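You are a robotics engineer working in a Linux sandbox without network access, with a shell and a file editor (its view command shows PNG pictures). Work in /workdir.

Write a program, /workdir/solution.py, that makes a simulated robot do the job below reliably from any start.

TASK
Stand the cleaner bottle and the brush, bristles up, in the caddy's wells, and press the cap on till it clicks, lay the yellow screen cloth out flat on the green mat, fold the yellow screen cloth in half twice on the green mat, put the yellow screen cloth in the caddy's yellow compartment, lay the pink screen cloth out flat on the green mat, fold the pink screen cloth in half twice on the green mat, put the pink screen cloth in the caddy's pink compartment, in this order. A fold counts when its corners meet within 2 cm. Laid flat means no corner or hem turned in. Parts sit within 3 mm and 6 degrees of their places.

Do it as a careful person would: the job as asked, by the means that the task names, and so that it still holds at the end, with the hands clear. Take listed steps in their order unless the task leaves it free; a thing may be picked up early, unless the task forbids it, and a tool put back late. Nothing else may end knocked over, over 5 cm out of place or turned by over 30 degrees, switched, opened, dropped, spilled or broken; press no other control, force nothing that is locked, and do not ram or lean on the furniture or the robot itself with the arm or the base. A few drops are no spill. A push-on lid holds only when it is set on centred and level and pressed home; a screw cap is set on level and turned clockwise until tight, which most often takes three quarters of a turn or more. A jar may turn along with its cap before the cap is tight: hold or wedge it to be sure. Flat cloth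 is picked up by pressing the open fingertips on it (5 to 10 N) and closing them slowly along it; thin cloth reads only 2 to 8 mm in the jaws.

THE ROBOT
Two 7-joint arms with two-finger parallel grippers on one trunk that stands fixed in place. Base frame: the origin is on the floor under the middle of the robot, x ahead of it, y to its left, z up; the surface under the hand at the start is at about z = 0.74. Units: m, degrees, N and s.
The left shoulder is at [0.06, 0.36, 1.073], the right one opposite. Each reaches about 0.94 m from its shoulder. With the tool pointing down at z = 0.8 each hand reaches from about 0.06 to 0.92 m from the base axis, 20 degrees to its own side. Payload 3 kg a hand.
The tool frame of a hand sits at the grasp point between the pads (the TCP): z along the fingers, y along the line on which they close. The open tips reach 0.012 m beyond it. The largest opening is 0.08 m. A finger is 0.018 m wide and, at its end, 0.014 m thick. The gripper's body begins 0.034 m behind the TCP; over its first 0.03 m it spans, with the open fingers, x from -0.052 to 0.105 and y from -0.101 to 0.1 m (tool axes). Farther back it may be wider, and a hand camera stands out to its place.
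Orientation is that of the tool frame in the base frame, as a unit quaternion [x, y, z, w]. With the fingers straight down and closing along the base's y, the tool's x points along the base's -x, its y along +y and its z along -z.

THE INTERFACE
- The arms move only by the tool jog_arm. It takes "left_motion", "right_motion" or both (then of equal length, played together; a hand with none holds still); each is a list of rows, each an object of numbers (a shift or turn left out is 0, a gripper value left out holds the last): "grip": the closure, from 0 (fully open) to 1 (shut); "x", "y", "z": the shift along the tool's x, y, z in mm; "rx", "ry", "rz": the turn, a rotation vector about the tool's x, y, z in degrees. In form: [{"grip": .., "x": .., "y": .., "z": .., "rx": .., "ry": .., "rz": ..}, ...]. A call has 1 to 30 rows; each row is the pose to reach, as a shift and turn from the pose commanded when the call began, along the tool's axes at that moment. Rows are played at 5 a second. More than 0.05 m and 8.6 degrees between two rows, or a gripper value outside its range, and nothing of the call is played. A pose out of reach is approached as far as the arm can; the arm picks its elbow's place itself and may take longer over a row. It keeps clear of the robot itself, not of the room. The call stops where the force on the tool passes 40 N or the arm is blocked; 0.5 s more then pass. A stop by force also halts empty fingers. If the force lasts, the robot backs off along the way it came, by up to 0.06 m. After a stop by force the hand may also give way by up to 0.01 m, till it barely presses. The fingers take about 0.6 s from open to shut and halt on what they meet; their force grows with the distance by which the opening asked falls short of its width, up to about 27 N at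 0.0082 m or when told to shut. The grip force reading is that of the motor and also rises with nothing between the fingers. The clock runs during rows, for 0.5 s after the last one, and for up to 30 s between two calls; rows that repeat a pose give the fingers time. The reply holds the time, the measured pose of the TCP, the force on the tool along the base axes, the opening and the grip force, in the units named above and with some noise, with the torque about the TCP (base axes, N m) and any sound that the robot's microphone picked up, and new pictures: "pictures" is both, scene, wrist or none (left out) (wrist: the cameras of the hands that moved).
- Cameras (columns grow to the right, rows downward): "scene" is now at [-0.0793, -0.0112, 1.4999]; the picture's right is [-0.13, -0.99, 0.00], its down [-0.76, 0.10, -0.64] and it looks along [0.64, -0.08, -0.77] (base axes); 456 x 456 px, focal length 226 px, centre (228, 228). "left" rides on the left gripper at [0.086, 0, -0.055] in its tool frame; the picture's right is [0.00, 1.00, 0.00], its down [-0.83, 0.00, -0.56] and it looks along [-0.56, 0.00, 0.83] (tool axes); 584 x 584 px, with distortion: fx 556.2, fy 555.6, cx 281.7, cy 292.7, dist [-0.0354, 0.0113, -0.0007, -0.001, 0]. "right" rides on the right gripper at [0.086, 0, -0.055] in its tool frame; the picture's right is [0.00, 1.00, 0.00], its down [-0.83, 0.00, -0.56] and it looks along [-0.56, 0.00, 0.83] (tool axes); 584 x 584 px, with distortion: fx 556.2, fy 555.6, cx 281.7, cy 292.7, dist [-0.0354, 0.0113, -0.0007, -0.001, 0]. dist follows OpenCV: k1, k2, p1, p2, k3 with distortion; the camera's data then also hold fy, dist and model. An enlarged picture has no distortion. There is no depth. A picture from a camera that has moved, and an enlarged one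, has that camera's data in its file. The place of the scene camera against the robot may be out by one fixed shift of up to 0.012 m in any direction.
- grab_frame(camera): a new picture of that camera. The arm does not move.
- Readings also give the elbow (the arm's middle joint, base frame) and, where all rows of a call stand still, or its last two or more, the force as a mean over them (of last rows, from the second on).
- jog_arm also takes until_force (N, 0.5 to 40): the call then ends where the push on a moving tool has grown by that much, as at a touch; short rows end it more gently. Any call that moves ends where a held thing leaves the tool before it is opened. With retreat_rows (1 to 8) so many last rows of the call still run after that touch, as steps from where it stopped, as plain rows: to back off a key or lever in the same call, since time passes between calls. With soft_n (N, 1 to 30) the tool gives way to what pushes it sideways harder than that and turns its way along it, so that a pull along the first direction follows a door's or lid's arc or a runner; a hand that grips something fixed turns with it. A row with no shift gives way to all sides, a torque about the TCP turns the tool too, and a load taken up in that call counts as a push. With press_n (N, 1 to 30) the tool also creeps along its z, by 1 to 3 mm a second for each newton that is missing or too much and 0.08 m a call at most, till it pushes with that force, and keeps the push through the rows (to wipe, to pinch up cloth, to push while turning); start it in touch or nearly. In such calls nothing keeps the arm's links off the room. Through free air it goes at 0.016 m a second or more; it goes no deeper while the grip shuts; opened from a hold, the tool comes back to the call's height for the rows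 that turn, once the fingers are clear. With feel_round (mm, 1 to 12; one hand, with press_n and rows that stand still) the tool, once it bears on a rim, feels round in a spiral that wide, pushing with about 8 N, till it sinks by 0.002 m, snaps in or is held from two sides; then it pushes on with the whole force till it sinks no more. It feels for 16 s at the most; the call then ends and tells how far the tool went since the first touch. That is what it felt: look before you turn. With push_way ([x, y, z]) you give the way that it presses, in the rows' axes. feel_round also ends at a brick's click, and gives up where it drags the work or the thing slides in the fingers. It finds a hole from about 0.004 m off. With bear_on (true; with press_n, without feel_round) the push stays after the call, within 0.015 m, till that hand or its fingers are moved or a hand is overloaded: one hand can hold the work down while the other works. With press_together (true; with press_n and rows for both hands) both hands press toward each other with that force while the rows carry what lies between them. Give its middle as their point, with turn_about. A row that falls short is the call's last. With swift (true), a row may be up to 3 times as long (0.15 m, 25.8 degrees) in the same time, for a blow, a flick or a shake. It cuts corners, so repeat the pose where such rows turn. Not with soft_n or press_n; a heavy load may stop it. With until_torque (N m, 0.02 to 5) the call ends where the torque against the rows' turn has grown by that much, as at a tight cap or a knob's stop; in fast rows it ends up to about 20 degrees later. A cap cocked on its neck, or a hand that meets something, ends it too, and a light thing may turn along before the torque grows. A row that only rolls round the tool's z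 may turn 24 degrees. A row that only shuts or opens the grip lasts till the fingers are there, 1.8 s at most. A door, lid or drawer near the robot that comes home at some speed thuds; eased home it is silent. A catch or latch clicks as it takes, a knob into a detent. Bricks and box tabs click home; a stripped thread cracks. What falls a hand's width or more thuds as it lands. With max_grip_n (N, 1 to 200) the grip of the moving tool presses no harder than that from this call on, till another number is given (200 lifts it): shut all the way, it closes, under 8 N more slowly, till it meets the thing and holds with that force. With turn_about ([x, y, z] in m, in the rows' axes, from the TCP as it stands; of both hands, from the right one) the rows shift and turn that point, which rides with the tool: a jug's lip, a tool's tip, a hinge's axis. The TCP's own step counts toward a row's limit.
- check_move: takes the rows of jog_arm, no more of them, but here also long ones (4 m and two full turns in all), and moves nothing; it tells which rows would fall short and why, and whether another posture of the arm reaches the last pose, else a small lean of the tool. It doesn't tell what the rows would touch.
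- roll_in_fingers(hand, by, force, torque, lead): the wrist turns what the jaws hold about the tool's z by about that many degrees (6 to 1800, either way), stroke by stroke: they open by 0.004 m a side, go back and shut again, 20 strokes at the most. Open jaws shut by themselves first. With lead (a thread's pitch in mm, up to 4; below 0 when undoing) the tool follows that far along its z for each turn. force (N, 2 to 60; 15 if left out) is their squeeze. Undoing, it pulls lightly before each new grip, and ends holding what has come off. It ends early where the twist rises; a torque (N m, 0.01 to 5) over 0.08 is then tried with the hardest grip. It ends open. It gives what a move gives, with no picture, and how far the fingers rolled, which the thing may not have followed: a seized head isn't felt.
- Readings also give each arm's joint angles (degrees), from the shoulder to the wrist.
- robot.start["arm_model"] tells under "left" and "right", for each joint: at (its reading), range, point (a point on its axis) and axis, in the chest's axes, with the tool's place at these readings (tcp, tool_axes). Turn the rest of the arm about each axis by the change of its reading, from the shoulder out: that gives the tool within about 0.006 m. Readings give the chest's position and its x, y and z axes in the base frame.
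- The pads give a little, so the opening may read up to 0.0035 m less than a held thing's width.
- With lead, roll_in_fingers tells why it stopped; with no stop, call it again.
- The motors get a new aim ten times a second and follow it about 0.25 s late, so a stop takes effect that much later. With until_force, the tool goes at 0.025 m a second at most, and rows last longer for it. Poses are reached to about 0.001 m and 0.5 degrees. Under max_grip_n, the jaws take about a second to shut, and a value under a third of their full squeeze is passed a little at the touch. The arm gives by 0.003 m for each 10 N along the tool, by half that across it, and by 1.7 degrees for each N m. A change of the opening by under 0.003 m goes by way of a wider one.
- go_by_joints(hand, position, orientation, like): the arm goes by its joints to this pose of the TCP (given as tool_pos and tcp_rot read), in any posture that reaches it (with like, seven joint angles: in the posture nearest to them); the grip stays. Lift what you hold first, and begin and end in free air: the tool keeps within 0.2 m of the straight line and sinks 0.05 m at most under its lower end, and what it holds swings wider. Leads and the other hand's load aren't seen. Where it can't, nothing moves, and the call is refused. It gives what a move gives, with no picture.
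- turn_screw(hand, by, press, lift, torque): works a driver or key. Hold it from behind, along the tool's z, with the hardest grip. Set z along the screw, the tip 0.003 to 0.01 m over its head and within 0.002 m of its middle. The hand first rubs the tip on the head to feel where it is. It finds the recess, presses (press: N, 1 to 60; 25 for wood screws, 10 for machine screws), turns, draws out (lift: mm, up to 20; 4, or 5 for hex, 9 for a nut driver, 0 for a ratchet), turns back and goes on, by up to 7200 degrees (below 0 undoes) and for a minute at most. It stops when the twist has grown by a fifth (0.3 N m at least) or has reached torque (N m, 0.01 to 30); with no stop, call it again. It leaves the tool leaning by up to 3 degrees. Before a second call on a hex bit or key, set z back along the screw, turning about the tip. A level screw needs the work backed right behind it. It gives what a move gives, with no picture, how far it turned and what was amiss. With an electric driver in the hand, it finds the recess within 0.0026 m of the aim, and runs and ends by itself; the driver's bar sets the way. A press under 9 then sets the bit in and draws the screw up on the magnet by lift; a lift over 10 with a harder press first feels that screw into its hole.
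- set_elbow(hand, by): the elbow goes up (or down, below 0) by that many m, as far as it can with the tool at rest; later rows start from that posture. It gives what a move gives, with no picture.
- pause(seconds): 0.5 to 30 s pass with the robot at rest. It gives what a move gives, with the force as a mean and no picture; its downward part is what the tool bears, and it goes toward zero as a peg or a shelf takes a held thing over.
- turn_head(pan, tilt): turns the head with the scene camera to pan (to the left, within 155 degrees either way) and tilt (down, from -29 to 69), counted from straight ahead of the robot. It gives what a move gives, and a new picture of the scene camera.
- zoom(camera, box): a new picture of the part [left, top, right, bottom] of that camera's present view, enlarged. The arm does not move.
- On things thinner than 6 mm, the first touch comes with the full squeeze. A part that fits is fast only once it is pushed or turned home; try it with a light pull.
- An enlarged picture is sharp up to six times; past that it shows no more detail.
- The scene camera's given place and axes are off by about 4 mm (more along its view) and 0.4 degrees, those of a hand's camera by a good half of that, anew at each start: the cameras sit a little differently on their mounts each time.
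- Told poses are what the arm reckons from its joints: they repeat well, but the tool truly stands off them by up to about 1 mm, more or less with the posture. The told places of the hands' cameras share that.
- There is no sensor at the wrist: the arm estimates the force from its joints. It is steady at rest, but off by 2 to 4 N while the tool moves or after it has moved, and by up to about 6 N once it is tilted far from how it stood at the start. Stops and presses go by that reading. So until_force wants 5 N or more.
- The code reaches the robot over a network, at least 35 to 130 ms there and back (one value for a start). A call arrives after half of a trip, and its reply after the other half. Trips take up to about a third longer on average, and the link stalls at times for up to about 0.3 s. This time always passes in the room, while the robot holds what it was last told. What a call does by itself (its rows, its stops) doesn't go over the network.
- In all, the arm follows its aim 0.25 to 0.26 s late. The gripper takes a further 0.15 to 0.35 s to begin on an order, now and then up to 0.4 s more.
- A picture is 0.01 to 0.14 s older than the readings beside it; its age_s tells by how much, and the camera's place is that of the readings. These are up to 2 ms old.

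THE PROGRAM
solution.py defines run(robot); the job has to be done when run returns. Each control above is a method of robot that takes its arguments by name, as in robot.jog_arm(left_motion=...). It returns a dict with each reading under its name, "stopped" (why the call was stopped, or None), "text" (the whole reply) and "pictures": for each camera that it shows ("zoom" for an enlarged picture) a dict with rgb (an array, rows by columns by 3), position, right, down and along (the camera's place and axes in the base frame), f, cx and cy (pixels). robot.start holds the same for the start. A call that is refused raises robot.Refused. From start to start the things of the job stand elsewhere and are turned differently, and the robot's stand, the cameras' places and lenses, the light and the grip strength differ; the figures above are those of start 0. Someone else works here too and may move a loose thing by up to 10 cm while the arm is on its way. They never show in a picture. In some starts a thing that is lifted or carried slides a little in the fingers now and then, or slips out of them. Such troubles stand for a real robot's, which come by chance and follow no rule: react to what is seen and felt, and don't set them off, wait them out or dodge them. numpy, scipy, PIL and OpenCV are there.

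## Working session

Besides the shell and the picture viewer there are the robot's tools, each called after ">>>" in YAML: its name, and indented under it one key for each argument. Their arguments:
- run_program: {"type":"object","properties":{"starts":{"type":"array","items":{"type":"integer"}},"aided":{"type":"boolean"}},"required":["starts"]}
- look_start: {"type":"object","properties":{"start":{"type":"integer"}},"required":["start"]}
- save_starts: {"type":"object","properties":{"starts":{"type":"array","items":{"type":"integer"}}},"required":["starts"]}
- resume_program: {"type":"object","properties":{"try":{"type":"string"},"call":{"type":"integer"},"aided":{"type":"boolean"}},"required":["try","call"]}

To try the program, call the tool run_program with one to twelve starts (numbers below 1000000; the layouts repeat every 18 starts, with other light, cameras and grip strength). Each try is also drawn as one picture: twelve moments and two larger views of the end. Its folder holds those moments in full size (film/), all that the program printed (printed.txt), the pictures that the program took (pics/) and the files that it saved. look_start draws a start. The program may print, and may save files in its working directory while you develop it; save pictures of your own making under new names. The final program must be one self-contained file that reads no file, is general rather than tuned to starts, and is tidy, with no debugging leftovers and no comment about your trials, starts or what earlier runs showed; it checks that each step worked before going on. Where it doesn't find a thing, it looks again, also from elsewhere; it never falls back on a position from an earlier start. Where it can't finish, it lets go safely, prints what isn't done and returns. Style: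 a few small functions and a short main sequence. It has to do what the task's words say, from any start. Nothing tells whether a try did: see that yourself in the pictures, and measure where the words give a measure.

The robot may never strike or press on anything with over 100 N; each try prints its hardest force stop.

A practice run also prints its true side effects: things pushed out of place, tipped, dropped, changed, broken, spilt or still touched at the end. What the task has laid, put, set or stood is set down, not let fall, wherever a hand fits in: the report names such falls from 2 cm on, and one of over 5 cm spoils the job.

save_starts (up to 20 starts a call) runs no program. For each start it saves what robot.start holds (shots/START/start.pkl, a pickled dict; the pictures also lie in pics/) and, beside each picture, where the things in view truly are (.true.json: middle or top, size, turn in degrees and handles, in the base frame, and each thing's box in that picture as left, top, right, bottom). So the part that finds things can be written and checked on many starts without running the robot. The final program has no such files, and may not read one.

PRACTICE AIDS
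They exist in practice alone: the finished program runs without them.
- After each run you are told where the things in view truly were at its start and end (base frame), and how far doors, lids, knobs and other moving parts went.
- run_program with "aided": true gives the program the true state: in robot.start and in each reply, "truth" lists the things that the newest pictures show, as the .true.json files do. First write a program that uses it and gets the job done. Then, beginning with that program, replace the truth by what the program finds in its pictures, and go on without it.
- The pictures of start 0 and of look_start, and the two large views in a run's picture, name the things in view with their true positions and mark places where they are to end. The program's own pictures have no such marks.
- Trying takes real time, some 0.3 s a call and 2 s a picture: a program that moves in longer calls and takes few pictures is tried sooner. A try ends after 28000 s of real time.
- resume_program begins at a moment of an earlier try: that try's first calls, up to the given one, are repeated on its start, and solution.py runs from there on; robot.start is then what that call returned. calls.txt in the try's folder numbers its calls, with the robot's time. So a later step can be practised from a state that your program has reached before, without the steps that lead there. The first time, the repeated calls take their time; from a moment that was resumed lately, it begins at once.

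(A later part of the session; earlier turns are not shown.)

```bash
cd /workdir/dev; cat cloth.py skills.py
```

```text
# ---------------------------------------------------------------- reading a cloth's outline

SIZE = 0.295        # side of a cloth
SPAN = 0.056        # opening with which one layer is pinched up
P = dict(over=0.01, h=0.018, back=0.008, tilt=0, grip=20, loosen=0, pics='none', kitpics='wrist')
STEP = 0.002        # spacing of an outline's points

Tip = namedtuple('Tip', 'index at edges runs corner')
Spot = namedtuple('Spot', 'at across shift')
Hold = namedtuple('Hold', 'worth spots body corner_hand length')


def area(ring):
    return cross(ring, np.roll(ring, -1, axis=0)).sum() / 2


def evened(outline):
    """The outline smoothed, counter-clockwise and in even steps."""
    ring = gaussian_filter1d(outline if area(outline) > 0 else outline[::-1], 1.5, axis=0, mode='wrap')
    ring = np.vstack([ring, ring[:1]])
    length = np.r_[0, np.cumsum(np.linalg.norm(np.diff(ring, axis=0), axis=1))]
    return np.array([np.interp(np.arange(0, length[-1], STEP), length, column) for column in ring.T]).T


def stretch_of(ring, first, last):
    way = 1 if last >= first else -1
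    return ring[np.arange(first, last + way, way) % len(ring)]


def bow(part):
    """How far the points of a piece of outline lie to the left of its chord."""
    return cross(unit(part[-1] - part[0]), part - part[0])


def straight_run(ring, index, way):
    """How far the outline goes on from a tip without a marked bend."""
    for count in range(16, 220, 2):
        part = stretch_of(ring, index + 8 * way, index + count * way)
        turn = unit(part[-1] - part[-7]) @ unit(part[-1] - part[0])
        if abs(bow(part)).max() > 0.003 + 0.05 * count * STEP or (turn < 0.7 and abs(bow(part)).max() > 0.007):
            break
    return (count - 6) * STEP


def tips(ring):
    """The outline's convex points; corner tells from 0 to 1 how much one looks like a corner of the cloth."""
    def bend(count):
        before, after = ring - np.roll(ring, count, axis=0), np.roll(ring, -count, axis=0) - ring
        return np.degrees(np.arctan2(cross(before, after), (before * after).sum(axis=1)))
    turn = (bend(6) + bend(11) + bend(16)) / 3
    found = []
    for i in np.flatnonzero((turn > 28) & (turn == maximum_filter1d(turn, 25, mode='wrap'))):
        sides = [stretch_of(ring, i + 9 * way, i + 30 * way) for way in (-1, 1)]
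        edges = [unit(side[-1] - side[0]) for side in sides]
        angle = np.degrees(np.arccos(np.clip(edges[0] @ edges[1], -1, 1)))
        meet = sides[0][0] + edges[0] * cross(sides[1][0] - sides[0][0], edges[1]) / (cross(*edges) + 1e-9)
        crooked = sum(abs(bow(side)).max() for side in sides)
        corner = np.exp(-((angle - 90) / 24) ** 2 - (dist(meet, ring[i]) / 0.028) ** 2) / (1 + (crooked / 0.005) ** 2)
        found.append(Tip(i, meet if corner > 0.3 else ring[i], edges, [straight_run(ring, i, way) for way in (-1, 1)], corner))
    return found


def hem_spot(at, inward):
    """A pinch across a hem. The inner finger stands still and the outer one draws the hem towards it."""
    return Spot(at + inward * (SPAN / 2 + P['over']), heading(inward), inward * SPAN / 2)


def corner_spot(tip, side):
    edge = tip.edges[side]
    return hem_spot(tip.at + 0.014 * edge, perp(edge) * (1 if side else -1))


def edge_spot(ring, index):
    part = stretch_of(ring, index - 8, index + 8)
    return hem_spot(part[8], perp(unit(part[-1] - part[0])))


def tip_spots(tip):
    """Ways to take hold at a tip. Flat cloth only rises between fingers that close along its threads."""
    if tip.corner > 0.3:
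        return [corner_spot(tip, side) for side in (0, 1)]
    inward = unit(tip.edges[0] + tip.edges[1])
    return [Spot(tip.at + 0.028 * inward, heading(inward) + 90, np.zeros(2))]


def by_hand(*spots):
    return dict(zip(SIDE, sorted(spots, key=lambda spot: -spot.at[1])))


def on_cloth(ring, spot):
    inner = spot.at + spot.shift * 1.2
    return cv2.pointPolygonTest(ring.astype(np.float32), tuple(map(float, inner)), False) > 0


def corner_holds(ring, found):
    """Two-hand holds at both corners of a hem."""
    for a, b in permutations([tip for tip in found if tip.corner > 0.12], 2):
        hem = stretch_of(ring, a.index, a.index + (b.index - a.index) % len(ring))
        length, waves = len(hem) * STEP, bow(hem)
        if 0.24 < length < SIZE + 0.035 and dist(a.at, b.at) > 0.2 and -0.022 < waves.min() and waves.max() < 0.045:
            first, second = corner_spot(a, 1), corner_spot(b, 0)
            worth = 3 * np.sqrt(a.corner * b.corner) * np.exp(-((length - SIZE) / 0.05) ** 2) / (1 + np.ptp(waves) / 0.04)
            yield Hold(worth, by_hand(first, second), unit(first.shift + second.shift), None, SIZE - 0.028)


def hem_holds(ring, found):
    """Two-hand holds on a hem: at one of its corners, and as far along it as it lies open."""
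    for tip, side in product(found, (0, 1)):
        first, way = corner_spot(tip, side), 2 * side - 1
        if tip.runs[side] < SIZE + 0.02 and on_cloth(ring, first):
            for reach in np.arange(min(tip.runs[side] - 0.025, 0.25), 0.115, -0.02):
                second = edge_spot(ring, tip.index + way * int(reach / STEP))
                spots = by_hand(first, second)
                hand = 'left' if spots['left'] is first else 'right'
                if on_cloth(ring, second):
                    yield Hold((0.1 + 0.9 * tip.corner) * (reach / 0.24) ** 1.5, spots, unit(first.shift), hand, reach)


def cross_holds(ring, found):
    """Two-hand holds at far ends. Opposite corners would only double the cloth into a triangle."""
    for a, b in permutations(found, 2):
        length = dist(a.at, b.at)
        seconds = tip_spots(b) if length < 0.36 else [edge_spot(ring, b.index + count) for count in (-40, 40)]
        for first, second in product(tip_spots(a), seconds):
            if dist(first.at, second.at) > 0.2:
                yield Hold(min(length, 0.36) * (0.3 + 0.5 * a.corner) * (0.8 + 0.2 * b.corner), by_hand(first, second), None, None, 0.34)


def quad(ring):
    """Corners, counter-clockwise, of the four straight sides that fit an outline."""
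    box = cv2.boxPoints(cv2.minAreaRect(ring.astype(np.float32))).astype(float)
    box = box if area(box) > 0 else box[::-1]
    lines = []
    for a, b in zip(box, np.roll(box, -1, axis=0)):
        along = unit(b - a)
        part, depth = (ring - a) @ along / dist(a, b), cross(along, ring - a)
        near = ring[(part > 0.1) & (part < 0.9) & (depth < 0.4 * abs(cross(along, box - a)).max())]
        near = near if len(near) > 5 else np.array([a, b])
        lines.append(cv2.fitLine(near.astype(np.float32) * 1000, cv2.DIST_L1, 0, 0.01, 0.001).ravel())
    return np.array([(p[2:] + p[:2] * cross(q[2:] - p[2:], q[:2]) / cross(p[:2], q[:2])) / 1000
                     for p, q in zip(np.roll(lines, 1, axis=0), lines)])


def side_lengths(corners):
    return np.linalg.norm(np.roll(corners, -1, axis=0) - corners, axis=1)


def misfit(ring, corners):
    """How far an outline strays from a four-sided figure, a missing corner included."""
    figure = corners.astype(np.float32)
    stray = max(abs(cv2.pointPolygonTest(figure, tuple(map(float, p)), True)) for p in ring[::2])
    return max(stray, *(np.linalg.norm(ring - corner, axis=1).min() for corner in corners))


def lies_flat(ring):
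    corners = quad(ring)
    return area(ring) > 0.95 * SIZE ** 2 and misfit(ring, corners) < 0.011 and side_lengths(corners).min() > SIZE - 0.012


# ---------------------------------------------------------------- the work place

REACH = 0.79
SHOULDER = {hand: np.array([0.06, 0.36 * side]) for hand, side in SIDE.items()}


def view_pose(centre, height, yaw, pitch=-30):
    """The hand pose whose camera looks at a point of the table from that height."""
    turn = attitude(yaw, pitch)
    along = turn.apply([-0.56, 0, 0.83])
    camera = np.array([*centre[:2], TABLE]) + along * height / along[2]
    return (*(camera - turn.apply([0.086, 0, -0.055])), yaw, pitch, 0)


def in_reach(hand, point):
    return 0.24 < dist(point, SHOULDER[hand]) < REACH and point[0] > 0.27


def pair(middle, angle, gap, z, pitch=0):
    """Poses of two hands side by side, cameras outward, the pair facing angle."""
    return {hand: (*(middle + side * towards(angle + 90) * gap / 2), z, angle - 90 * side, pitch, 0)
            for hand, side in SIDE.items()}


def in_turn(*pairs):
    return {hand: [poses[hand] for poses in pairs] for hand in SIDE}


def pair_angle(left, right):
    return wrap(heading(np.subtract(left[:2], right[:2])) - 90)


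def lean(gap):
    """Hands that work close together lean apart."""
    return float(np.clip((0.16 - gap) * 250, 0, 15))


class Bench(Arms):
    """The arms together with what has been found out about the work place."""

    errors = {}     # of the hand cameras' mounts
    mat = None      # near edge, far edge, left edge
    caddy = None    # x, y, and the heading from the yellow to the pink compartment
    other = None    # outline of the cloth that waits its turn

    def picture(self, hand):
        return corrected(self.state['pictures'][hand], self.errors.get(hand, np.zeros(6)))

    def calibrate(self, centre):
        views = []
        for turn, height, pitch in ((50, 0.3, 0), (0, 0.47, -8), (-50, 0.3, 0)):
            self.move({hand: [view_pose(centre, height, turn - 90 * side, pitch)] for hand, side in SIDE.items()},
                      smooth=2, opening=0.08, pictures='wrist')
            views += [(hand, self.state['pictures'][hand]) for hand in SIDE]
        self.errors = mount_errors(views, centre)

    def find_bearings(self):
        """Finds the mat and the caddy with the head's camera, then more closely with those of the hands."""
        pic = self.state['pictures']['scene']
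        for pan in (0, -25, 25, None):
            self.mat = mat_bounds(pic, (0.65, 0), 0.75)
            self.caddy, match = caddy_pose(pic, (0.65, -0.15), 0.5)
            if self.mat is not None and match > 0.25:
                break
            if pan is None:
                raise Failed('the mat and the caddy are not to be seen')
            self.move({hand: [(0.45, 0.6 * side, 1.1)] for hand, side in SIDE.items()})
            pic = self.robot.turn_head(pan=pan, tilt=48)['pictures']['scene']
        near, right, _ = self.room()
        self.calibrate(np.array([near + 0.15, right + 0.14]))
        end = ((self.mat[0] + self.mat[1]) / 2, self.mat[2] - 0.2)
        self.move({'left': [view_pose(end, 0.6, -90)], 'right': [self.rest_pose('right')]}, pictures='wrist')
        closer = mat_bounds(self.picture('left'), end, 0.33)
        if closer is not None:
            self.mat = np.where(abs(closer - self.mat) < 0.04, closer, self.mat)

    def look_at_caddy(self, first_yaw=90):
        """Finds the caddy anew with the right hand's camera, and gives the picture."""
        for yaw, height in ((first_yaw, 0.44), (90, 0.58), (45, 0.58)):
            self.move({'right': [view_pose(self.caddy, height, yaw, -10)]}, opening=0.08, pictures='wrist')
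            pic = self.picture('right')
            caddy, match = caddy_pose(pic, self.caddy, 0.3)
            if match > 0.4:
                self.caddy = caddy
                return balanced(pic, caddy)
        raise Failed('the caddy is not to be seen')

    def well(self, part):
        return in_caddy(self.caddy, part.well)

    def caddy_corners(self, margin=0.0):
        return in_caddy(self.caddy, rectangle((0, 0), 0.195 + margin, 0.128 + margin))

    def room(self):
        """The free part of the mat: its near, right and left bounds."""
        return max(self.mat[0] + 0.02, 0.38), self.caddy_corners()[:, 1].max() + 0.04, self.mat[2] - 0.16

    def placed(self, figure):
        """The shift that brings a figure into the free part of the mat, as near to both arms as may be."""
        near, right, left = self.room()
        low, high = np.min(figure, axis=0), np.max(figure, axis=0)
        return np.array([near - low[0], max(right - low[1], min(-(low[1] + high[1]) / 2, left - high[1]))])

    def rest_pose(self, hand):
        y = self.room()[1] - 0.2 if hand == 'right' else self.room()[1] + 0.35
        return (0.45, y, 1.03, -90 * SIDE[hand], 0, 0)

    def cloth_outlines(self, name, centre, height):
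        """Outlines of a colour beside the caddy, and whether the largest is seen whole."""
        self.move({'left': [view_pose(centre - np.array([0, 0.1 * height]), height, -90)], 'right': [self.rest_pose('right')]},
                  opening=0.08, pictures='wrist')
        pic = self.picture('left')
        self.plan = plan = Plan(pic, centre, 0.36, TABLE + 0.002)
        mask = cv2.morphologyEx(colour(plan.rgb, name), cv2.MORPH_CLOSE, np.ones((3, 3), np.uint8))
        cv2.fillPoly(mask, [plan.pixels(self.caddy_corners(-0.005))], 0)
        found = [evened(outline) for outline in plan.outlines(mask)[:1] if abs(area(outline)) > 0.003]
        if not found:
            return None, False
        u, v = project(pic, np.c_[found[0], np.full(len(found[0]), TABLE)]).T
        across = abs(u - pic['cx'])
        return found[0], not np.any((across > 274) | (v < 6) | (v > 576) | ((v > 420) & (across > 188)))

    def find_cloth(self, name, guess, height=0.52):
        near, right, left = self.room()
        others = [np.array([x, y]) for y in (left, right + 0.15) for x in (near + 0.28, near + 0.1)]
        centre, ring = np.asarray(guess), None
        for _ in range(6):
            centre = np.array([np.clip(centre[0], 0.42, 0.74), centre[1]])
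            ring, whole = self.cloth_outlines(name, centre, height)
            if whole:
                break
            height = 0.58
            if ring is None and not others:
                break
            centre = others.pop(0) if ring is None else (ring.min(axis=0) + ring.max(axis=0)) / 2
        if ring is None:
            raise Failed(f'the {name} cloth is not to be seen')
        return ring

    def can_pinch(self, hand, spot):
        fingers = [spot.at + towards(spot.across) * offset for offset in (-0.04, 0, 0.04)]
        if not (in_reach(hand, spot.at) and in_reach(hand, spot.at + spot.shift)):
            return False
        if not all(self.mat[0] - 0.012 < x < self.mat[1] + 0.012 and y < self.mat[2] + 0.02 for x, y in fingers):
            return False
        blocks = [self.caddy_corners(0.008)] + ([] if self.other is None else [self.other])
        return all(cv2.pointPolygonTest(block.astype(np.float32), tuple(map(float, p)), True) < -0.012
                   for block in blocks for p in fingers)

    def can_hold(self, spots):
        left, right = spots['left'].at, spots['right'].at
        angle, gap = pair_angle(left, right), dist(left, right)
        yaws = [wrap(spots[hand].across + 90, angle - 90 * side, 180) for hand, side in SIDE.items()]
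        twist = max(abs(yaw - angle + 90 * side) for yaw, side in zip(yaws, SIDE.values()))
        return (abs(angle) < (62 if gap > 0.2 else 50) and gap > 0.095 + 0.002 * twist
                and all(abs(yaw + 80 * side) < 90 for yaw, side in zip(yaws, SIDE.values()))
                and all(self.can_pinch(hand, spot) for hand, spot in spots.items()))


# ---------------------------------------------------------------- handling cloth

def slide_rows(bench, hand, openings, shift):
    """Rows that take the fingers through the openings while the hand shifts along with them."""
    pose = bench.pose(hand)
    parts = np.r_[0, (np.array(openings[:-1]) - openings[0]) / (openings[-1] - openings[0])]
    path = np.array([[*(pose[:2] + part * shift), *pose[2:]] for part in parts])
    if not np.any(shift):
        path[-2::-2, 3] += 0.6      # a row without any motion would wait for the fingers
    return [{**row, 'grip': closure(opening)} for row, opening in zip(bench.rows(hand, path, None), openings)]


def holding(bench, hands):
    return [hand for hand in hands if bench.width(hand) > 0.0009]


def pinch(bench, spots, span=SPAN, force=7, rise=0.03):
    """Presses the open fingertips on the cloth, closes them slowly and lifts a little. True if every hand has cloth."""
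    angle, pitch = 0, 0
    if len(spots) == 2:
        angle, pitch = pair_angle(spots['left'].at, spots['right'].at), lean(dist(spots['left'].at, spots['right'].at))
    goals = {hand: [bench.rest_pose(hand)] for hand in SIDE}
    for hand, spot in spots.items():
        yaw = wrap(spot.across + 90, angle - (90 if len(spots) == 2 else 80) * SIDE[hand], 180)
        goals[hand] = [(*spot.at, TOUCH + 0.07, yaw, pitch, 0)]
    bench.move(goals, opening=span, max_grip_n=200)
    if any(dist(bench.pose(hand), spot.at) > 0.006 for hand, spot in spots.items()):
        return False
    bench.move({hand: [(*spot.at, TOUCH + 0.008)] for hand, spot in spots.items()}, speed=0.16)
    openings = [span] * 4 + list(np.linspace(span, 0, 8)[1:]) + [0, 0]
    bench.jog(**{hand + '_motion': slide_rows(bench, hand, openings, spot.shift) for hand, spot in spots.items()},
              press_n=force)
    bench.move({hand: [(KEEP, KEEP, TOUCH + rise)] for hand in spots}, speed=0.06, opening=0, max_grip_n=P['grip'])
    return len(holding(bench, spots)) == len(spots)


def smooth_out(bench, shifts, span=SPAN, force=4, first=0):
    """Opens the fingers while they press on the cloth, which spreads what they had pinched up, and lifts them."""
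    openings = [first] * 3 + list(np.linspace(first, span, 6)[1:]) + [span] * 2
    bench.jog(**{hand + '_motion': slide_rows(bench, hand, openings, shift) for hand, shift in shifts.items()},
              press_n=force, max_grip_n=200)
    bench.move({hand: [(KEEP, KEEP, TOUCH + 0.08)] for hand in shifts})


def put_back(bench, spots, span=SPAN):
    if all(dist(bench.pose(hand), spot.at + spot.shift) < 0.02 and bench.pose(hand)[2] < TOUCH + 0.05
           for hand, spot in spots.items()):
        bench.move({hand: [(KEEP, KEEP, TOUCH + 0.005)] for hand in spots}, speed=0.08)
        smooth_out(bench, {hand: -spot.shift for hand, spot in spots.items()}, span, 7)


def let_down(bench):
    """Sets down whatever still hangs from a hand."""
    near, right, left = bench.room()
    for hand in holding(bench, [hand for hand in SIDE if bench.width(hand) < 0.03]):
        other = 'left' if hand == 'right' else 'right'
        x, y = near + 0.12, right + (0.34 if hand == 'left' else 0.06)
        bench.move({hand: [(KEEP, KEEP, 1.1), (x, y - 0.25 * SIDE[hand], 1.1), (x, y, TOUCH + 0.012)],
                    other: [(KEEP, KEEP, 1.1), bench.rest_pose(other), ()]}, smooth=3)
        bench.move({hand: [()]}, opening=0.06)
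        bench.move({hand: [(KEEP, KEEP, TOUCH + 0.08)]})


def drag_out(bench, ring, first, last, skip=0):
    """Lifts the cloth by one tip and draws it along the mat from first to last, so that a corner trails."""
    middle = ring.mean(axis=0)
    ranked = sorted(tips(ring), key=lambda tip: -tip.corner - 4 * dist(tip.at, middle))
    spots = [spot for tip in ranked for spot in tip_spots(tip)] + [edge_spot(ring, i) for i in range(0, len(ring), 20)]
    choices = [(hand, spot) for hand in SIDE for spot in spots if bench.can_pinch(hand, spot)]
    if not choices:
        raise Failed('no part of the cloth can be reached')
    hand, spot = choices[skip % len(choices)]
    show(bench, {hand: spot}, 'drag')
    if not pinch(bench, {hand: spot}):
        put_back(bench, {hand: spot})
        return False
    if hand == 'right':
        let_down(bench)
        return True
    over = middle if in_reach(hand, middle) else spot.at
    bench.move({hand: [(*over, 1.0), (*over, 1.16), (*first, 1.16, -90)]}, smooth=4)
    bench.move({hand: [(*(first + 0.36 * (last - first)), 1.04), (*(first + 0.87 * (last - first)), 0.81),
                       (*last, TOUCH + 0.01)]}, speed=0.19, smooth=3)
    bench.move({hand: [()]}, opening=0.06)
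    bench.move({hand: [(KEEP, KEEP, TOUCH + 0.08)]})
    return True


def lay_course(bench, hold, gap, top):
    """Where a held cloth is laid: the pair's angle, the way of the drag, its length and end, and the cloth's middle."""
    held = pair_angle(hold.spots['left'].at, hold.spots['right'].at)
    way = -1 if hold.body is None or hold.body @ towards(held) > 0 else 1
    side = SIDE.get(hold.corner_hand, 1)
    courses = []
    for angle in (35 * side, 0) if hold.corner_hand and hold.length < 0.17 else (0,):
        ahead, across = way * towards(angle), side * towards(angle + 90)
        if hold.body is None:
            figure = [across * (gap / 2 + 0.03), -across * (gap / 2 + 0.03), ahead * 0.07, -ahead * 0.22]
        else:
            corner = across * (gap / 2 + 0.014) + ahead * 0.07
            figure = [corner - a * across - b * ahead for a in (0, min(gap + 0.07, SIZE)) for b in (0, SIZE)]
        end = bench.placed(figure)
        runs = [run for run in np.arange(0.1, top - TABLE, 0.01)
                if all(in_reach(hand, pose) for back in (0, run) for hand, pose in pair(end - ahead * back, angle, gap, 0).items())]
        courses.append((angle, ahead, max(runs, default=0.1), end, end + (np.min(figure, axis=0) + np.max(figure, axis=0)) / 2))
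    return max(courses, key=lambda course: min(course[2], 0.27))


def spread(bench, hold):
    """Lifts the cloth in two hands, pulls it taut and lays it down with its body trailing. Gives its new middle."""
    if not pinch(bench, hold.spots):
        note(bench, 'MISS', bench.width('left'), bench.width('right'))
        put_back(bench, hold.spots)
        return None
    left, right = bench.pose('left')[:2], bench.pose('right')[:2]
    gap = dist(left, right)
    pitch, top = lean(gap), 1.04 if hold.length > 0.22 and hold.body is not None else 1.1
    angle, ahead, run, end, middle = lay_course(bench, hold, max(gap, hold.length), top)
    start, over = end - ahead * run, (left + right) / 2 + (0 if hold.body is None else 0.08 * hold.body)
    bench.move(in_turn(pair(over, pair_angle(left, right), gap, 0.97, pitch), pair(start, angle, gap, top, pitch)), smooth=4)
    if len(holding(bench, SIDE)) == 2:
        bench.move(in_turn(pair(start, angle, max(gap, hold.length) + 0.05, top, pitch)), speed=0.025, until_force=5)
    note(bench, 'gap', round(gap, 3), round(dist(bench.pose('left'), bench.pose('right')), 3), 'run', round(run, 2), bench.width('left'), bench.width('right'))
    gap = dist(bench.pose('left'), bench.pose('right')) - 0.006
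    low = TOUCH + P['h']
    course = [(run, top), (0.66 * run, TABLE + 0.72 * (top - TABLE)), (0.08, 0.81), (0.03, low), (0, low)]
    def tilted(poses, t): return {hand: (*pose[:5], t * SIDE[hand] * np.sign(ahead @ towards(angle))) for hand, pose in poses.items()}
    if len(holding(bench, SIDE)) == 2:
        bench.move(in_turn(*[tilted(pair(end - ahead * back, angle, gap, z, pitch), P['tilt'] * (z < 0.85)) for back, z in course]), speed=0.16, smooth=4, pictures=P['pics'])
    if len(holding(bench, SIDE)) < 2:
        note(bench, 'LOST', bench.width('left'), bench.width('right'))
        let_down(bench)
        return middle
    if P['loosen']:
        bench.move({hand: [()] for hand in SIDE}, opening=P['loosen'])
    steps = [tilted(pair(end - ahead * P['back'], angle, gap, TOUCH + 0.003 + P['tilt'] * 0.00015, pitch), P['tilt'])]
    if P['tilt']: steps.append(pair(end - ahead * (P['back'] - 0.003), angle, gap, TOUCH + 0.002, pitch))
    bench.move(in_turn(*steps), speed=0.04, pictures=P['pics'])
    note(bench, 'down', bench.pose('left')[:2].round(3).tolist(), bench.pose('right')[:2].round(3).tolist(), ahead.round(2).tolist())
    smooth_out(bench, {hand: ahead * 0.05 for hand in SIDE}, 0.08, 5, P['loosen'])
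    return middle


def lay_flat(bench, name, guess, rounds=8):
    """Opens the cloth out step by step. Gives its outline once it lies flat."""
    near, right, left = bench.room()
    misses, crossed = 0, False
    for step in range(rounds + 1):
        ring = bench.find_cloth(name, guess)
        found, guess = tips(ring), ring.mean(axis=0)
        seen(bench, name, ring, found)
        if before_step(bench, name, ring, step == rounds):
            return ring
        holds = [*corner_holds(ring, found), *hem_holds(ring, found), *([] if crossed else cross_holds(ring, found))]
        holds = sorted((hold for hold in holds if hold.worth > 0.11), key=lambda hold: -hold.worth)
        hold = next((hold for hold in holds if bench.can_hold(hold.spots)), None)
        if hold and misses < 2:
            show(bench, hold.spots, f'{"x" if hold.body is None else "h" if hold.corner_hand else "c"}{hold.worth:.1f} {P.get("v", "")}')
            middle = spread(bench, hold)
            misses, guess, crossed = (misses + 1, guess, crossed) if middle is None else (0, middle, hold.body is None)
        elif drag_out(bench, ring, np.array([near + 0.1, right + 0.02]), np.array([near + 0.1, right + 0.44]), misses):
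            misses, guess, crossed = 0, np.array([near + 0.1, right + 0.24]), False
        else:
            misses += 1
    return None


def move_aside(bench, name, guess, x=None):
    """Gathers the cloth that has to wait at the mat's far left if it is in the other's way."""
    near, right, left = bench.room()
    x, y = x or min(bench.mat[1] - 0.1, 0.8), bench.mat[2] - 0.085
    for attempt in range(3):
        ring = bench.find_cloth(name, guess)
        seen(bench, name, ring, tips(ring))
        if attempt == 2 or not np.any((ring[:, 0] < near + 0.33) & (ring[:, 1] < min(right + 0.38, left - 0.04))):
            break
        if drag_out(bench, ring, np.array([x - 0.08, y]), np.array([x + 0.02, y]), attempt):
            guess = np.array([x - 0.04, y])
    show(bench, {}, 'aside')
    return ring
```

```bash
cd /workdir/dev; cat kit.py logger.py hooks.py g1.py f3.py devlib.py mock.py
```

```text
# ---------------------------------------------------------------- bottle, brush and cap

HOVER = FLOOR + 0.155       # TCP height from which the fingers clear every part


def height_of(part):
    return part.sections[-1][2] / 1000


def parts_seen(bench, pic):
    """The parts that stand upright, by name."""
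    found, behind = {}, []
    for part in (BOTTLE, BRUSH, CAP):
        shapes = [part, sunk(part)] if part.well else [part]
        seen = [sight(pic, shape, bench.caddy, behind) for shape in shapes]
        seen = [s for s, shape in zip(seen, shapes) if s and s.match > 0.6
                and (not part.well or (shape is not part) == (dist(s.foot, bench.well(part)) < 0.01))]
        if seen:
            found[part.name] = seen[0].foot
            behind.append(painted(pic, part, seen[0].foot, UP))
    return found


def survey(bench, wanted):
    """Looks over the caddy, from one side after another until the wanted part is seen."""
    for yaw in (90, 45, 135):
        found = parts_seen(bench, bench.look_at_caddy(yaw))
        check(bench, 'survey', found)
        if wanted.name in found:
            return found
    raise Failed(f'the {wanted.name} is not to be seen standing')


def free_yaw(bench, part, place, found):
    """The hand's heading that keeps it clear of taller parts, and its fingers of the caddy's walls."""
    taller = [found[other.name][:2] - place[:2] for other in (BOTTLE, BRUSH) if other is not part and other.name in found
              and FLOOR + height_of(other) > place[2] + part.grip_height + 0.025]
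    walls = [in_caddy(bench.caddy, rectangle(middle, 0.096, 0.094)).astype(np.float32) for middle in COMPARTMENTS.values()
             if place[2] + part.grip_height < RIM + 0.015]

    def clearance(yaw):
        ahead, across = towards(yaw), towards(yaw + 90)
        gaps = [max(way @ ahead - 0.052, -way @ ahead - 0.105, abs(way @ across) - 0.101) - 0.013 for way in taller]
        gaps += [abs(cv2.pointPolygonTest(wall, tuple(map(float, place[:2] + across * offset)), True)) - 0.012
                 for wall in walls for offset in (-0.03, 0.03)]
        return min(gaps + [0.02]) - abs(yaw - 90) * 1e-5
    return max(range(0, 161, 10), key=clearance)


def grips(bench, part):
    return abs(bench.width('right') - part.grip_width) < 0.006


def take(bench, part, found):
    """Takes a standing part from above, after a last look from close by. True if it is in the fingers."""
    place = found[part.name]
    for _ in range(3):
        yaw = free_yaw(bench, part, place, found)
        bench.move({'right': [(*place[:2], HOVER, yaw, 0, 0)]}, opening=0.08, pictures='wrist')
        close = parts_seen(bench, balanced(bench.picture('right'), bench.caddy))
        check(bench, 'close', close)
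        if part.name not in close:
            return False
        place, shift = close[part.name], dist(place, close[part.name])
        if shift < 0.015:
            break
    found[part.name] = place
    reply = bench.move({'right': [(*place[:2], HOVER - 0.005), (*place[:2], FLOOR + part.grip_height)]},
                       speed=0.1, opening=part.grip_width + 0.018)
    if not reply['stopped']:
        bench.move({'right': [()]}, opening=0, max_grip_n=200, pictures=P['kitpics'])
    if grips(bench, part):
        return True
    let_go(bench, part)
    return False


def let_go(bench, part):
    bench.move({'right': [()]}, opening=part.grip_width + 0.018)
    bench.move({'right': [(KEEP, KEEP, max(HOVER, bench.pose('right')[2] + 0.04))]})


def carry(bench, part, goal, found):
    """Brings the held part's foot just over the goal, as low as the other parts allow. True if it is still held."""
    start = bench.pose('right')
    way = np.linspace(start[:2], goal[:2], 20)
    tops = [FLOOR + height_of(other) for other in (BOTTLE, BRUSH) if other is not part and other.name in found
            and np.linalg.norm(way - found[other.name][:2], axis=1).min() < 0.06]
    z = max(RIM, goal[2], *tops) + 0.014 + part.grip_height
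    bench.move({'right': [(KEEP, KEEP, z), (*goal[:2], z, free_yaw(bench, part, np.r_[goal[:2], FLOOR if part.well else goal[2]], found))]},
               speed=0.12, smooth=2, pictures=P['kitpics'])
    check(bench, 'carried', {part.name: goal})
    return bench.width('right') > 0.008


def lower_into(bench, part, place, entry, force):
    """Lowers the held part's foot to place. If it bears on something at the height of entry, it feels its way in."""
    bench.move({'right': [(*place[:2], place[2] + part.grip_height - 0.003)]}, speed=0.025, until_force=6)
    note(bench, 'lowered', round(bench.pose('right')[2] - part.grip_height - place[2], 4))
    if bench.pose('right')[2] - part.grip_height > entry - 0.004:
        bench.jog(right_motion=[{}] * 5, press_n=force, feel_round=5)
        note(bench, 'felt', round(bench.pose('right')[2] - part.grip_height - place[2], 4), bench.state['text'][-300:])


def stand_in_well(bench, part):
    for _ in range(5):
        found = survey(bench, part)
        well = np.r_[bench.well(part), FLOOR]
        if dist(found[part.name], well) < 0.005:
            return
        if take(bench, part, found):
            if carry(bench, part, np.r_[well[:2], RIM], found):
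                lower_into(bench, part, well, RIM, 10)
            let_go(bench, part)
    raise Failed(f'the {part.name} does not go into its well')


def press_cap_on(bench):
    found = survey(bench, CAP)
    if take(bench, CAP, found):
        bottle = found['bottle']
        if carry(bench, CAP, bottle + UP * height_of(BOTTLE), found):
            seat = bottle + UP * 0.09
            lower_into(bench, CAP, seat, FLOOR + 0.102, 25)
            bench.jog(right_motion=[{}] * 8, press_n=28, pictures='wrist')
            note(bench, 'pressed', round(bench.pose('right')[2] - CAP.grip_height - seat[2], 4), bench.state['text'][-300:])
        let_go(bench, CAP)
    check(bench, 'end', parts_seen(bench, bench.look_at_caddy(90)))

import json as _json, time as _time
class Logged:
    """Development wrapper: writes every call and reply to log.jsonl."""
    def __init__(self, robot):
        self._r = robot; self.start = robot.start; self.Refused = robot.Refused
        self._f = open('log.jsonl', 'w'); self._n = 0; self.last_truth = robot.start.get('truth')
    def note(self, *a):
        self._f.write(_json.dumps({'note': ' '.join(str(x) for x in a), 'n': self._n}) + '\n'); self._f.flush()
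    def __getattr__(self, name):
        fn = getattr(self._r, name)
        def call(**kw):
            r = fn(**kw)
            self._n += 1
            if r.get('truth'): self.last_truth = r['truth']
            d = {k: v for k, v in r.items() if k not in ('pictures', 'truth', 'arm_model')}
            if r.get('truth'): d['truth'] = [t for t in r['truth'] if 'shirt' not in t['name']]
            a = {k: (v if not k.endswith('_motion') else [len(v), v[-1]]) for k, v in kw.items()}
            self._f.write(_json.dumps({'n': self._n, 'call': name, 'args': a, 'reply': d, 'pics': list(r.get('pictures') or {})}, default=lambda o: np.asarray(o).tolist()) + '\n'); self._f.flush()
            return r
        return call

def layout(robot):
    L = {0: [0.689, -0.432], 1: [0.597, -0.235], 2: [0.675, -0.334], 3: [0.591, -0.241], 4: [0.638, -0.298], 5: [0.726, -0.244], 6: [0.636, -0.284], 7: [0.521, -0.233], 8: [0.7, -0.334], 9: [0.605, -0.295], 10: [0.677, -0.184], 11: [0.591, -0.297], 12: [0.635, -0.235], 13: [0.727, -0.235], 14: [0.576, -0.256], 15: [0.693, -0.237], 16: [0.58, -0.187], 17: [0.58, -0.352]}
    c = [a for a in robot.start['truth'] if a['name'] == 'cleaning caddy'][0]['centre'][:2]
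    return min(L, key=lambda i: abs(L[i][0] - c[0]) + abs(L[i][1] - c[1]))

def truth(r, name):
    for a in (r.get('truth') or []) if isinstance(r, dict) else (r or []):
        if a['name'] == name: return a
def note(bench, *a):
    bench.robot.note(*a)
_S = {'n': 0}
def seen(bench, name, ring, found):
    plan = bench.plan
    im = np.ascontiguousarray(plan.rgb[..., ::-1])
    px = lambda p: tuple(int(v) for v in plan.pixels(np.asarray(p)[:2])[0])
    for q in ring[::2]: cv2.circle(im, px(q), 0, (255, 255, 255), -1)
    t = truth(bench.robot.last_truth, name + ' screen cloth')
    if t:
        for k in t['own_corners']: cv2.circle(im, px(k), 6, (0, 0, 255), 2)
    for tip in found:
        if tip.corner > 0.2: cv2.putText(im, f'{tip.corner:.1f}', px(tip.at), 0, 0.7, (255, 255, 255), 2)
    Q = quad(ring)
    _S.update(im=im, px=px, name=name, c=(ring.min(0) + ring.max(0)) / 2, txt=f"{t['lies_open'] if t else ''} a{area(ring) / SIZE ** 2:.2f} m{misfit(ring, Q) * 1000:.0f}")
    bench.robot.note('seen', _S['n'], name, _S['txt'], t and t['own_corners'], side_lengths(Q).round(3).tolist(), round(bench.state['time']))
    np.save(f'ring{_S["n"]}.npy', ring)
def show(bench, spots, text):
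    if 'im' not in _S: return
    im, px = _S.pop('im'), _S['px']
    for h, s in spots.items():
        d = towards(s.across) * 0.028
        cv2.line(im, px(s.at - d), px(s.at + d), (255, 0, 0) if h == 'left' else (255, 255, 0), 4)
    u, v = np.clip(px(_S['c']), 240, im.shape[0] - 240)
    im = np.ascontiguousarray(im[v - 240:v + 240, u - 240:u + 240][::-1, ::-1]) if False else np.ascontiguousarray(im[v - 240:v + 240, u - 240:u + 240])
    cv2.putText(im, _S['txt'] + ' ' + text, (5, 470), 0, 0.9, (255, 255, 255), 2)
    cv2.imwrite(f'o{_S["n"]}.jpg', im)
    bench.robot.note('act', _S['n'], text)
    _S['n'] += 1
MATS = {0:(.657,-.225),1:(.557,-.075),2:(.657,-.175),3:(.607,-.075),4:(.607,-.125),5:(.707,-.075),6:(.657,-.125),7:(.507,-.075),8:(.657,-.175),9:(.607,-.125),10:(.607,-.025),11:(.607,-.125),12:(.657,-.025),13:(.707,-.075),14:(.557,-.075),15:(.657,-.075),16:(.607,-.025),17:(.557,-.175)}
def resumed(robot):
    """Bench for a resumed try; KNOWN is generated by dev/known.py."""
    robot = Logged(robot); bench = Bench(robot)
    p = np.r_[robot.start['left_tool_pos'], robot.start['right_tool_pos'], robot.start['time'] * 0.01]
    k = min(KNOWN, key=lambda k: np.abs(np.array(k['key']) - p).sum())
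    mx, my = MATS[k['start'] % 18]
    bench.mat = (mx - 0.25, mx + 0.25, my + 0.585); bench.caddy = (np.array(k['caddy'][:2]), towards(k['caddy'][2] + 90))
    bench.errors = {h: np.array(e) for h, e in k['errors'].items()}
    note(bench, 'errors', k['errors']); note(bench, 'caddy', k['caddy'])
    return robot, bench, k['start'], k['tag']

NAMES = {'bottle': 'screen cleaner bottle', 'brush': 'dusting brush', 'cap': 'bottle cap'}
def check(bench, tag, found):
    o = []
    for k, foot in found.items():
        t = truth(bench.robot.last_truth, NAMES[k])
        o.append(f"{k} {((foot[:2] - t['centre'][:2]) * 1000).round(1).tolist()} z{t['foot_top_z'][0]} t{t['tilt']}" if t else f'{k} {foot.round(3).tolist()}')
    c = truth(bench.robot.last_truth, 'cleaning caddy')
    if c and tag == 'survey': o.append(f"caddy {((bench.caddy - (*c['centre'][:2], c['yaw'] + 90)) * (1000, 1000, 1)).round(1).tolist()}")
    note(bench, tag, ' '.join(o))

def run(robot):
    robot = Logged(robot)
    bench = Bench(robot)
    try:
        bench.find_bearings()
        note(bench, 'mat', bench.mat.round(3).tolist())
        stand_in_well(bench, BOTTLE)
        stand_in_well(bench, BRUSH)
        press_cap_on(bench)
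    except Failed as e:
        print('not done:', e)

BASE = dict(over=0.01, h=0.018, back=0.008, tilt=0, grip=20, loosen=0, pics='none')
V = [{}, dict(back=0), dict(back=0.016), dict(tilt=15, back=0.005), dict(tilt=15, back=0), dict(over=0.004, h=0.014), dict(grip=8), dict(loosen=0.008, back=0.006)]
def before_step(bench, name, ring, last):
    if last or bench.state['time'] > 320:
        show(bench, {}, 'end'); return True
    t = truth(bench.robot.last_truth, name + ' screen cloth')
    _S['k'] = (_S['k'] + 1) % len(V)
    P.update(BASE); P.update(V[_S['k']]); P['v'] = f"V{_S['k']}"
    P['pics'] = 'wrist' if area(ring) > 0.6 * SIZE ** 2 else 'none'
    note(bench, 'variant', _S['k'])
    if t and area(ring) > 0.7 * SIZE ** 2 and _S.get('fixes', 0) < 2:
        K = np.array(t['own_corners']); c = K[:, :2].mean(0)
        for i, k in enumerate(K):
            if k[2] >= 0.749 and dist(k, bench.pose('left')) >= 0 and np.linalg.norm(ring - k[:2], axis=1).min() < 0.012 and dist(k, _S.get('held', (9, 9))) > 0.22 and in_reach('left', k):
                out = unit(k[:2] - c); yaw = wrap(heading(out), -80, 180)
                _S['fixes'] = _S.get('fixes', 0) + 1; hold = 1 + 4 * (_S['k'] % 2)
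                bench.move({'left': [(*(k[:2] - out * 0.04), TOUCH + 0.05, yaw, 0, 0), (KEEP, KEEP, TOUCH + 0.004)]}, opening=0)
                bench.move({'left': [(*(k[:2] + out * 0.004), TOUCH + 0.003)]}, speed=0.04)
                bench.jog(left_motion=[{'rz': 0.6 * (j % 2)} for j in range(5 * hold)], press_n=10)
                bench.move({'left': [(KEEP, KEEP, TOUCH + 0.06)]})
                bench.find_cloth(name, c)
                note(bench, 'FIX', hold, k.tolist(), truth(bench.robot.last_truth, name + ' screen cloth')['own_corners'][i])
                break
    return False
_spread = spread
def spread(bench, hold):
    r = _spread(bench, hold)
    _S['held'] = (bench.pose('left')[:2] + bench.pose('right')[:2]) / 2
    return r
def run(robot):
    robot = Logged(robot)
    bench = Bench(robot)
    mx, my = truth(robot.start, 'green mat')['top'][:2]
    bench.mat = (mx - 0.25, mx + 0.25, my + 0.585)
    c = truth(robot.start, 'cleaning caddy')
    bench.caddy = (np.array(c['centre'][:2]), towards(c['yaw'] + 90))
    near, right, left = bench.room()
    bench.calibrate(np.array([near + 0.15, right + 0.14]))
    note(bench, 'errors', {h: e.round(5).tolist() for h, e in bench.errors.items()})
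    heap = lambda n: np.array(truth(robot.start, n + ' screen cloth')['centre'][:2])
    _S['k'] = layout(robot) * 3
    if layout(robot) % 2:
        bench.other = move_aside(bench, 'pink', heap('pink'))
        lay_flat(bench, 'yellow', heap('yellow'), 14)
    else:
        bench.other = move_aside(bench, 'yellow', heap('yellow'), mx - 0.13)
        lay_flat(bench, 'pink', heap('pink'), 14)

def project(pic, pts):
    pts = np.atleast_2d(pts) - pic['position']
    c = pts @ np.array([pic['right'], pic['down'], pic['along']]).T
    x, y = c[:, 0] / c[:, 2], c[:, 1] / c[:, 2]
    if pic.get('dist') is not None:
        k1, k2, p1, p2, k3 = pic['dist']
        r2 = x * x + y * y
        k = 1 + r2 * (k1 + r2 * (k2 + r2 * k3))
        x, y = x * k + 2 * p1 * x * y + p2 * (r2 + 2 * x * x), y * k + p1 * (r2 + 2 * y * y) + 2 * p2 * x * y
    return np.c_[pic['f'] * x + pic['cx'], pic.get('fy', pic['f']) * y + pic['cy']]

def truth(r, name):
    for a in r.get('truth') or []:
        if a['name'] == name: return a
Z0 = TABLE
def own(r, name):
    a = truth(r, name + ' screen cloth')
    return np.array(a['own_corners']), a['lies_open']

def top_pose(c, yaw, height=0.47, pitch=-8):
    R = attitude(yaw, pitch)
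    along = R.apply([-0.56, 0, 0.83])
    cam = np.array([c[0], c[1], TABLE]) - along * height / -along[2]
    return [*(cam - R.apply([0.086, 0, -0.055])), yaw, pitch, 0]

def dev_look(arms, c, name, tag, height=0.47):
    r = arms.move({h: [top_pose(c, -90 * SIDE[h], height)] for h in SIDE}, opening=0.08, pictures='wrist')
    box = (c[0] - 0.22, c[0] + 0.22, c[1] - 0.22, c[1] + 0.22)
    K, op = own(r, name)
    arms.robot.note(tag, K.tolist(), op)
    ims = []
    for h in SIDE:
        im = np.ascontiguousarray(ortho(r['pictures'][h], box)[..., ::-1])
        for k in K: cv2.circle(im, (int((k[1] - box[2]) / RES), int((k[0] - box[0]) / RES)), 4, (0, 0, 255), 1)
        cv2.putText(im, f'{op}', (5, 40), 0, 0.6, (255, 255, 255), 1)
        ims.append(im)
    cv2.imwrite(tag + '.png', ims[0]); cv2.imwrite(tag + 'r.png', ims[1])
    return K, op

def dev_pinch(arms, spots, opening=0.044, press=7, close=8, settle=4, z=TOUCH + 0.004, pictures=None, **kw):
    arms.move({h: [[*q[:2], TOUCH + 0.07, *q[2:]], [*q[:2], z]] for h, q in spots.items()}, opening=opening)
    gs = [closure(opening)] * settle + list(np.linspace(closure(opening), 1, close + 1)[1:]) + [1, 1, 1]
    rows = [{'grip': float(g), 'x': 0.2 * (i % 2)} for i, g in enumerate(gs)]
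    if pictures: kw['pictures'] = pictures
    return arms.jog(**{h + '_motion': rows for h in spots}, press_n=press, **kw)

def press_rows(arms, hand, opens, shift):
    """opens: opening per row; shift: xy shift reached as the opening goes from its first to its last value (one row later)."""
    q0 = arms.pose(hand)
    part = (np.array(opens) - opens[0]) / (opens[-1] - opens[0])
    part = np.r_[0, part[:-1]]
    path = [np.r_[q0[:2] + t * np.asarray(shift), q0[2:]] for t in part]
    if not np.any(shift):
        for i, q in enumerate(path): q[3] += 0.6 * ((len(path) - 1 - i) % 2)
    rows = arms.rows(hand, path, None)
    for i, (row, o) in enumerate(zip(rows, opens)):
        row['grip'] = closure(o)
    return rows

def pinch(arms, spots, opening, shifts=None, press=7, close=6, settle=4, z=TOUCH + 0.004, **kw):
    arms.move({h: [[*q[:2], TOUCH + 0.06, *q[2:]], [*q[:2], z]] for h, q in spots.items()}, opening=opening)
    opens = [opening] * settle + list(np.linspace(opening, 0, close + 1)[1:]) + [0, 0]
    return arms.jog(**{h + '_motion': press_rows(arms, h, opens, shifts[h] if shifts else (0, 0)) for h in spots}, press_n=press, **kw)

def spread_open(arms, shifts, opening, press=4, steps=4, **kw):
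    opens = [0] * 3 + list(np.linspace(0, opening, steps + 1)[1:]) + [opening] * 2
    return arms.jog(**{h + '_motion': press_rows(arms, h, opens, shifts[h]) for h in shifts}, press_n=press, **kw)

def quad(ring):
    """Corners, counter-clockwise, of the four straight sides that fit an outline."""
    box = cv2.boxPoints(cv2.minAreaRect(ring.astype(np.float32))).astype(float)
    if cross(box[1] - box[0], box[2] - box[1]) < 0:
        box = box[::-1]
    lines = []
    for a, b in zip(box, np.roll(box, -1, axis=0)):
        along, length = unit(b - a), dist(a, b)
        t, depth = (ring - a) @ along / length, cross(along, ring - a)
        near = ring[(t > 0.1) & (t < 0.9) & (depth < 0.05)]
        lines.append(cv2.fitLine(near.astype(np.float32) * 1000, cv2.DIST_L1, 0, 0.01, 0.001).ravel())
    return np.array([(p[2:] + p[:2] * cross(q[2:] - p[2:], q[:2]) / cross(p[:2], q[:2])) / 1000
                     for p, q in zip(np.roll(lines, 1, axis=0), lines)])

def dev_quad(arms, c, name, tag):
    K, op = dev_look(arms, c, name, tag)
    box = (c[0] - 0.22, c[0] + 0.22, c[1] - 0.22, c[1] + 0.22)
    Q = [quad(outline(colour_mask(ortho(arms.state['pictures'][h], box, TABLE + 0.002), name), box)) for h in SIDE]
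    Q[1] = np.array([Q[1][np.argmin(np.linalg.norm(Q[1] - q, axis=1))] for q in Q[0]])
    print(tag, K.tolist(), op, 'sides', np.linalg.norm(np.diff(np.r_[Q[0], Q[0][:1]], axis=0), axis=1).round(3))
    return (Q[0] + Q[1]) / 2

def pair(mid, angle, gap, z, pitch=0):
    u = towards(angle - 90)
    return {h: (*(np.asarray(mid) - SIDE[h] * u * gap / 2), z, angle - 90 * SIDE[h], pitch) for h in SIDE}
def pairs(*ps):
    return {h: [p[h] for p in ps] for h in SIDE}

def fold(arms, L, R, angle, spine, d, pitch, op, inset=0.016, pics=None):
    a0 = wrap(heading(R - L) + 90); gap = dist(L, R) - 2 * inset; c = (L + R) / 2
    sp = {h: [q[0], q[1], q[3], q[4]] for h, q in pair(c, a0, gap + 0.007 * (pitch > 0), 0, pitch).items()}
    gap += 0.007 * (pitch > 0)
    r = pinch(arms, sp, op, press=8, close=8, z=TOUCH + 0.007, pictures=pics or 'none', max_grip_n=200)
    w0 = r['left_width'], r['right_width']
    r = arms.move(pairs(pair(c, a0, gap, 0.90, pitch)), speed=0.12, smooth=3, opening=0, max_grip_n=20, pictures=pics or 'none')
    print('w', w0, r['left_width'], r['right_width'])
    end = spine - d * op * 0.4
    arms.move(pairs(*[pair(end - d * back, angle, gap, z, pitch) for back, z in ((0.21, 0.90), (0.16, 0.86), (0.03, 0.775), (0, TOUCH + 0.007))]), speed=0.1, smooth=4, pictures=pics or 'none')
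    arms.move({h: [arms.pose(h)] for h in SIDE}, opening=0.07, pictures=pics or 'none')
    arms.move(pairs(pair(end, angle, gap, 0.84, pitch)))
"""Kinematic stand-in used only to catch crashes before a real try."""
import sys, os, pickle, numpy as np, cv2, random
from scipy.spatial.transform import Rotation as Rot
os.makedirs('/tmp/mock', exist_ok=True); os.chdir('/tmp/mock')
S = {}; exec(compile(open('/workdir/solution.py').read(), 'solution.py', 'exec'), S)
class Refused(Exception): pass
class Robot:
    Refused = Refused
    def __init__(s, n, seed):
        s.start = pickle.load(open(f'/workdir/shots/{n}/start.pkl', 'rb')); s.rng = np.random.default_rng(seed)
        import json, glob
        s.start['truth'] = json.load(open(glob.glob(f'/workdir/shots/{n}/**/*scene.true.json', recursive=True)[0]))
        if isinstance(s.start['truth'], dict): s.start['truth'] = [v for v in s.start['truth'].values() if isinstance(v, list)][0]
        s.st = {k: v for k, v in s.start.items() if k != 'pictures'}; s.calls = 0
        s.mx, s.my = [t for t in s.start['truth'] if t['name'] == 'green mat'][0]['top'][:2]
    def pic(s, h):
        R = Rot.from_quat(s.st[h + '_tcp_rot']); p = dict(s.start['pictures'][h])
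        p.update(position=np.array(s.st[h + '_tool_pos']) + R.apply([.086, 0, -.055]), right=R.apply([0, 1, 0]), down=R.apply([-.829, 0, -.559]), along=R.apply([-.559, 0, .829]))
        im = np.zeros((584, 584, 3), np.uint8); im[:] = (60, 120, 90)
        for col, c in (((200, 170, 50), (s.mx - .08, s.my + .2)), ((220, 110, 150), (s.mx + .15, s.my + .45))):
            q = np.array([[-1, -1], [1, -1], [1, 1], [-1, 1]]) * .148; k = s.rng.integers(4)
            if col[0] == 220: q = q * .5
            if k == 1: q = np.array([q[0], q[1], q[2], q[2] * .6 + q[3] * .4])
            if k == 2: q = q * s.rng.uniform(.3, 1, (4, 2))
            if k == 3: q = q[:3]
            a = s.rng.normal() * .4; q = q @ np.array([[np.cos(a), np.sin(a)], [-np.sin(a), np.cos(a)]]) + c
            cv2.fillPoly(im, [S['project'](p, np.c_[q, np.full(len(q), .74)]).astype(np.int32)], col)
        c = [t for t in s.start['truth'] if t['name'] == 'cleaning caddy'][0]; cad = np.array([*c['centre'][:2], c['yaw'] + 90])
        px = lambda q: S['project'](p, np.c_[S['in_caddy'](cad, q), np.full(len(q), .744)]).astype(np.int32)
        cv2.fillPoly(im, [px(S['rectangle']((0, 0), .195, .128))], (130, 130, 130))
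        for n, col in (('yellow', (230, 210, 60)), ('pink', (240, 150, 190))):
            cv2.fillPoly(im, [px(S['printed_frame'](n, .005)), px(S['printed_frame'](n, -.005))], col)
        if not hasattr(s, 'parts'): s.parts = {k: S['in_caddy'](cad, q) for k, q in (('BOTTLE', (-.05, 0)), ('BRUSH', (.05, .06)), ('CAP', (-.145, .065)))}
        for k, col in (('CAP', (30, 50, 110)), ('BRUSH', (140, 105, 65)), ('BOTTLE', (50, 130, 210))):
            m = S['painted'](p, S[k], np.r_[s.parts[k], .744], S['UP']); im[m == 2] = col; im[m == 1] = (200, 200, 200)
        p['rgb'] = im
        return p
    def jog_arm(s, pictures=None, **kw):
        s.calls += 1; moved = []
        assert len({len(kw[k]) for k in kw if k.endswith('_motion')}) == 1
        for h in ('left', 'right'):
            rows = kw.get(h + '_motion')
            if rows is None: continue
            assert 1 <= len(rows) <= 30; moved.append(h)
            p0, R0 = np.array(s.st[h + '_tool_pos']), Rot.from_quat(s.st[h + '_tcp_rot']); lp, lr = np.zeros(3), Rot.identity()
            for r in rows:
                p, q = np.array([r.get(k, 0) for k in 'xyz']) / 1000, Rot.from_rotvec([r.get('r' + k, 0) for k in 'xyz'], degrees=True)
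                assert np.isfinite(p).all() and np.linalg.norm(p - lp) <= .05 and np.degrees((lr.inv() * q).magnitude()) <= 8.6, (p - lp, np.degrees((lr.inv() * q).magnitude()))
                lp, lr = p, q
                if 'grip' in r: s.st[h + '_width'] = max(.08 * (1 - r['grip']), .0026 if s.rng.random() < .93 else 0)
            s.st[h + '_tool_pos'], s.st[h + '_tcp_rot'] = p0 + R0.apply(lp), (R0 * lr).as_quat()
        if hasattr(s, 'parts') and 'right' in moved:
            tcp = s.st['right_tool_pos']; g = kw['right_motion'][-1].get('grip')
            if g is not None: s.held = next((k for k, q in s.parts.items() if g > .95 and np.linalg.norm(q - tcp[:2]) < .005), None)
            if getattr(s, 'held', None): s.parts[s.held] = tcp[:2].copy(); s.st['right_width'] = S[s.held].grip_width
        s.st['time'] += .2 * len(rows or kw[moved[0] + '_motion']) + .6
        return {**s.st, 'truth': s.start['truth'], 'stopped': None, 'text': '', 'pictures': {h: s.pic(h) for h in moved} if pictures else {}}
for n in map(int, sys.argv[1:]):
    S['_S'].clear(); S['_S']['n'] = 0
    r = Robot(n, n); S['run'](r); print(n, 'calls', r.calls, 'time', round(r.st['time']))
```

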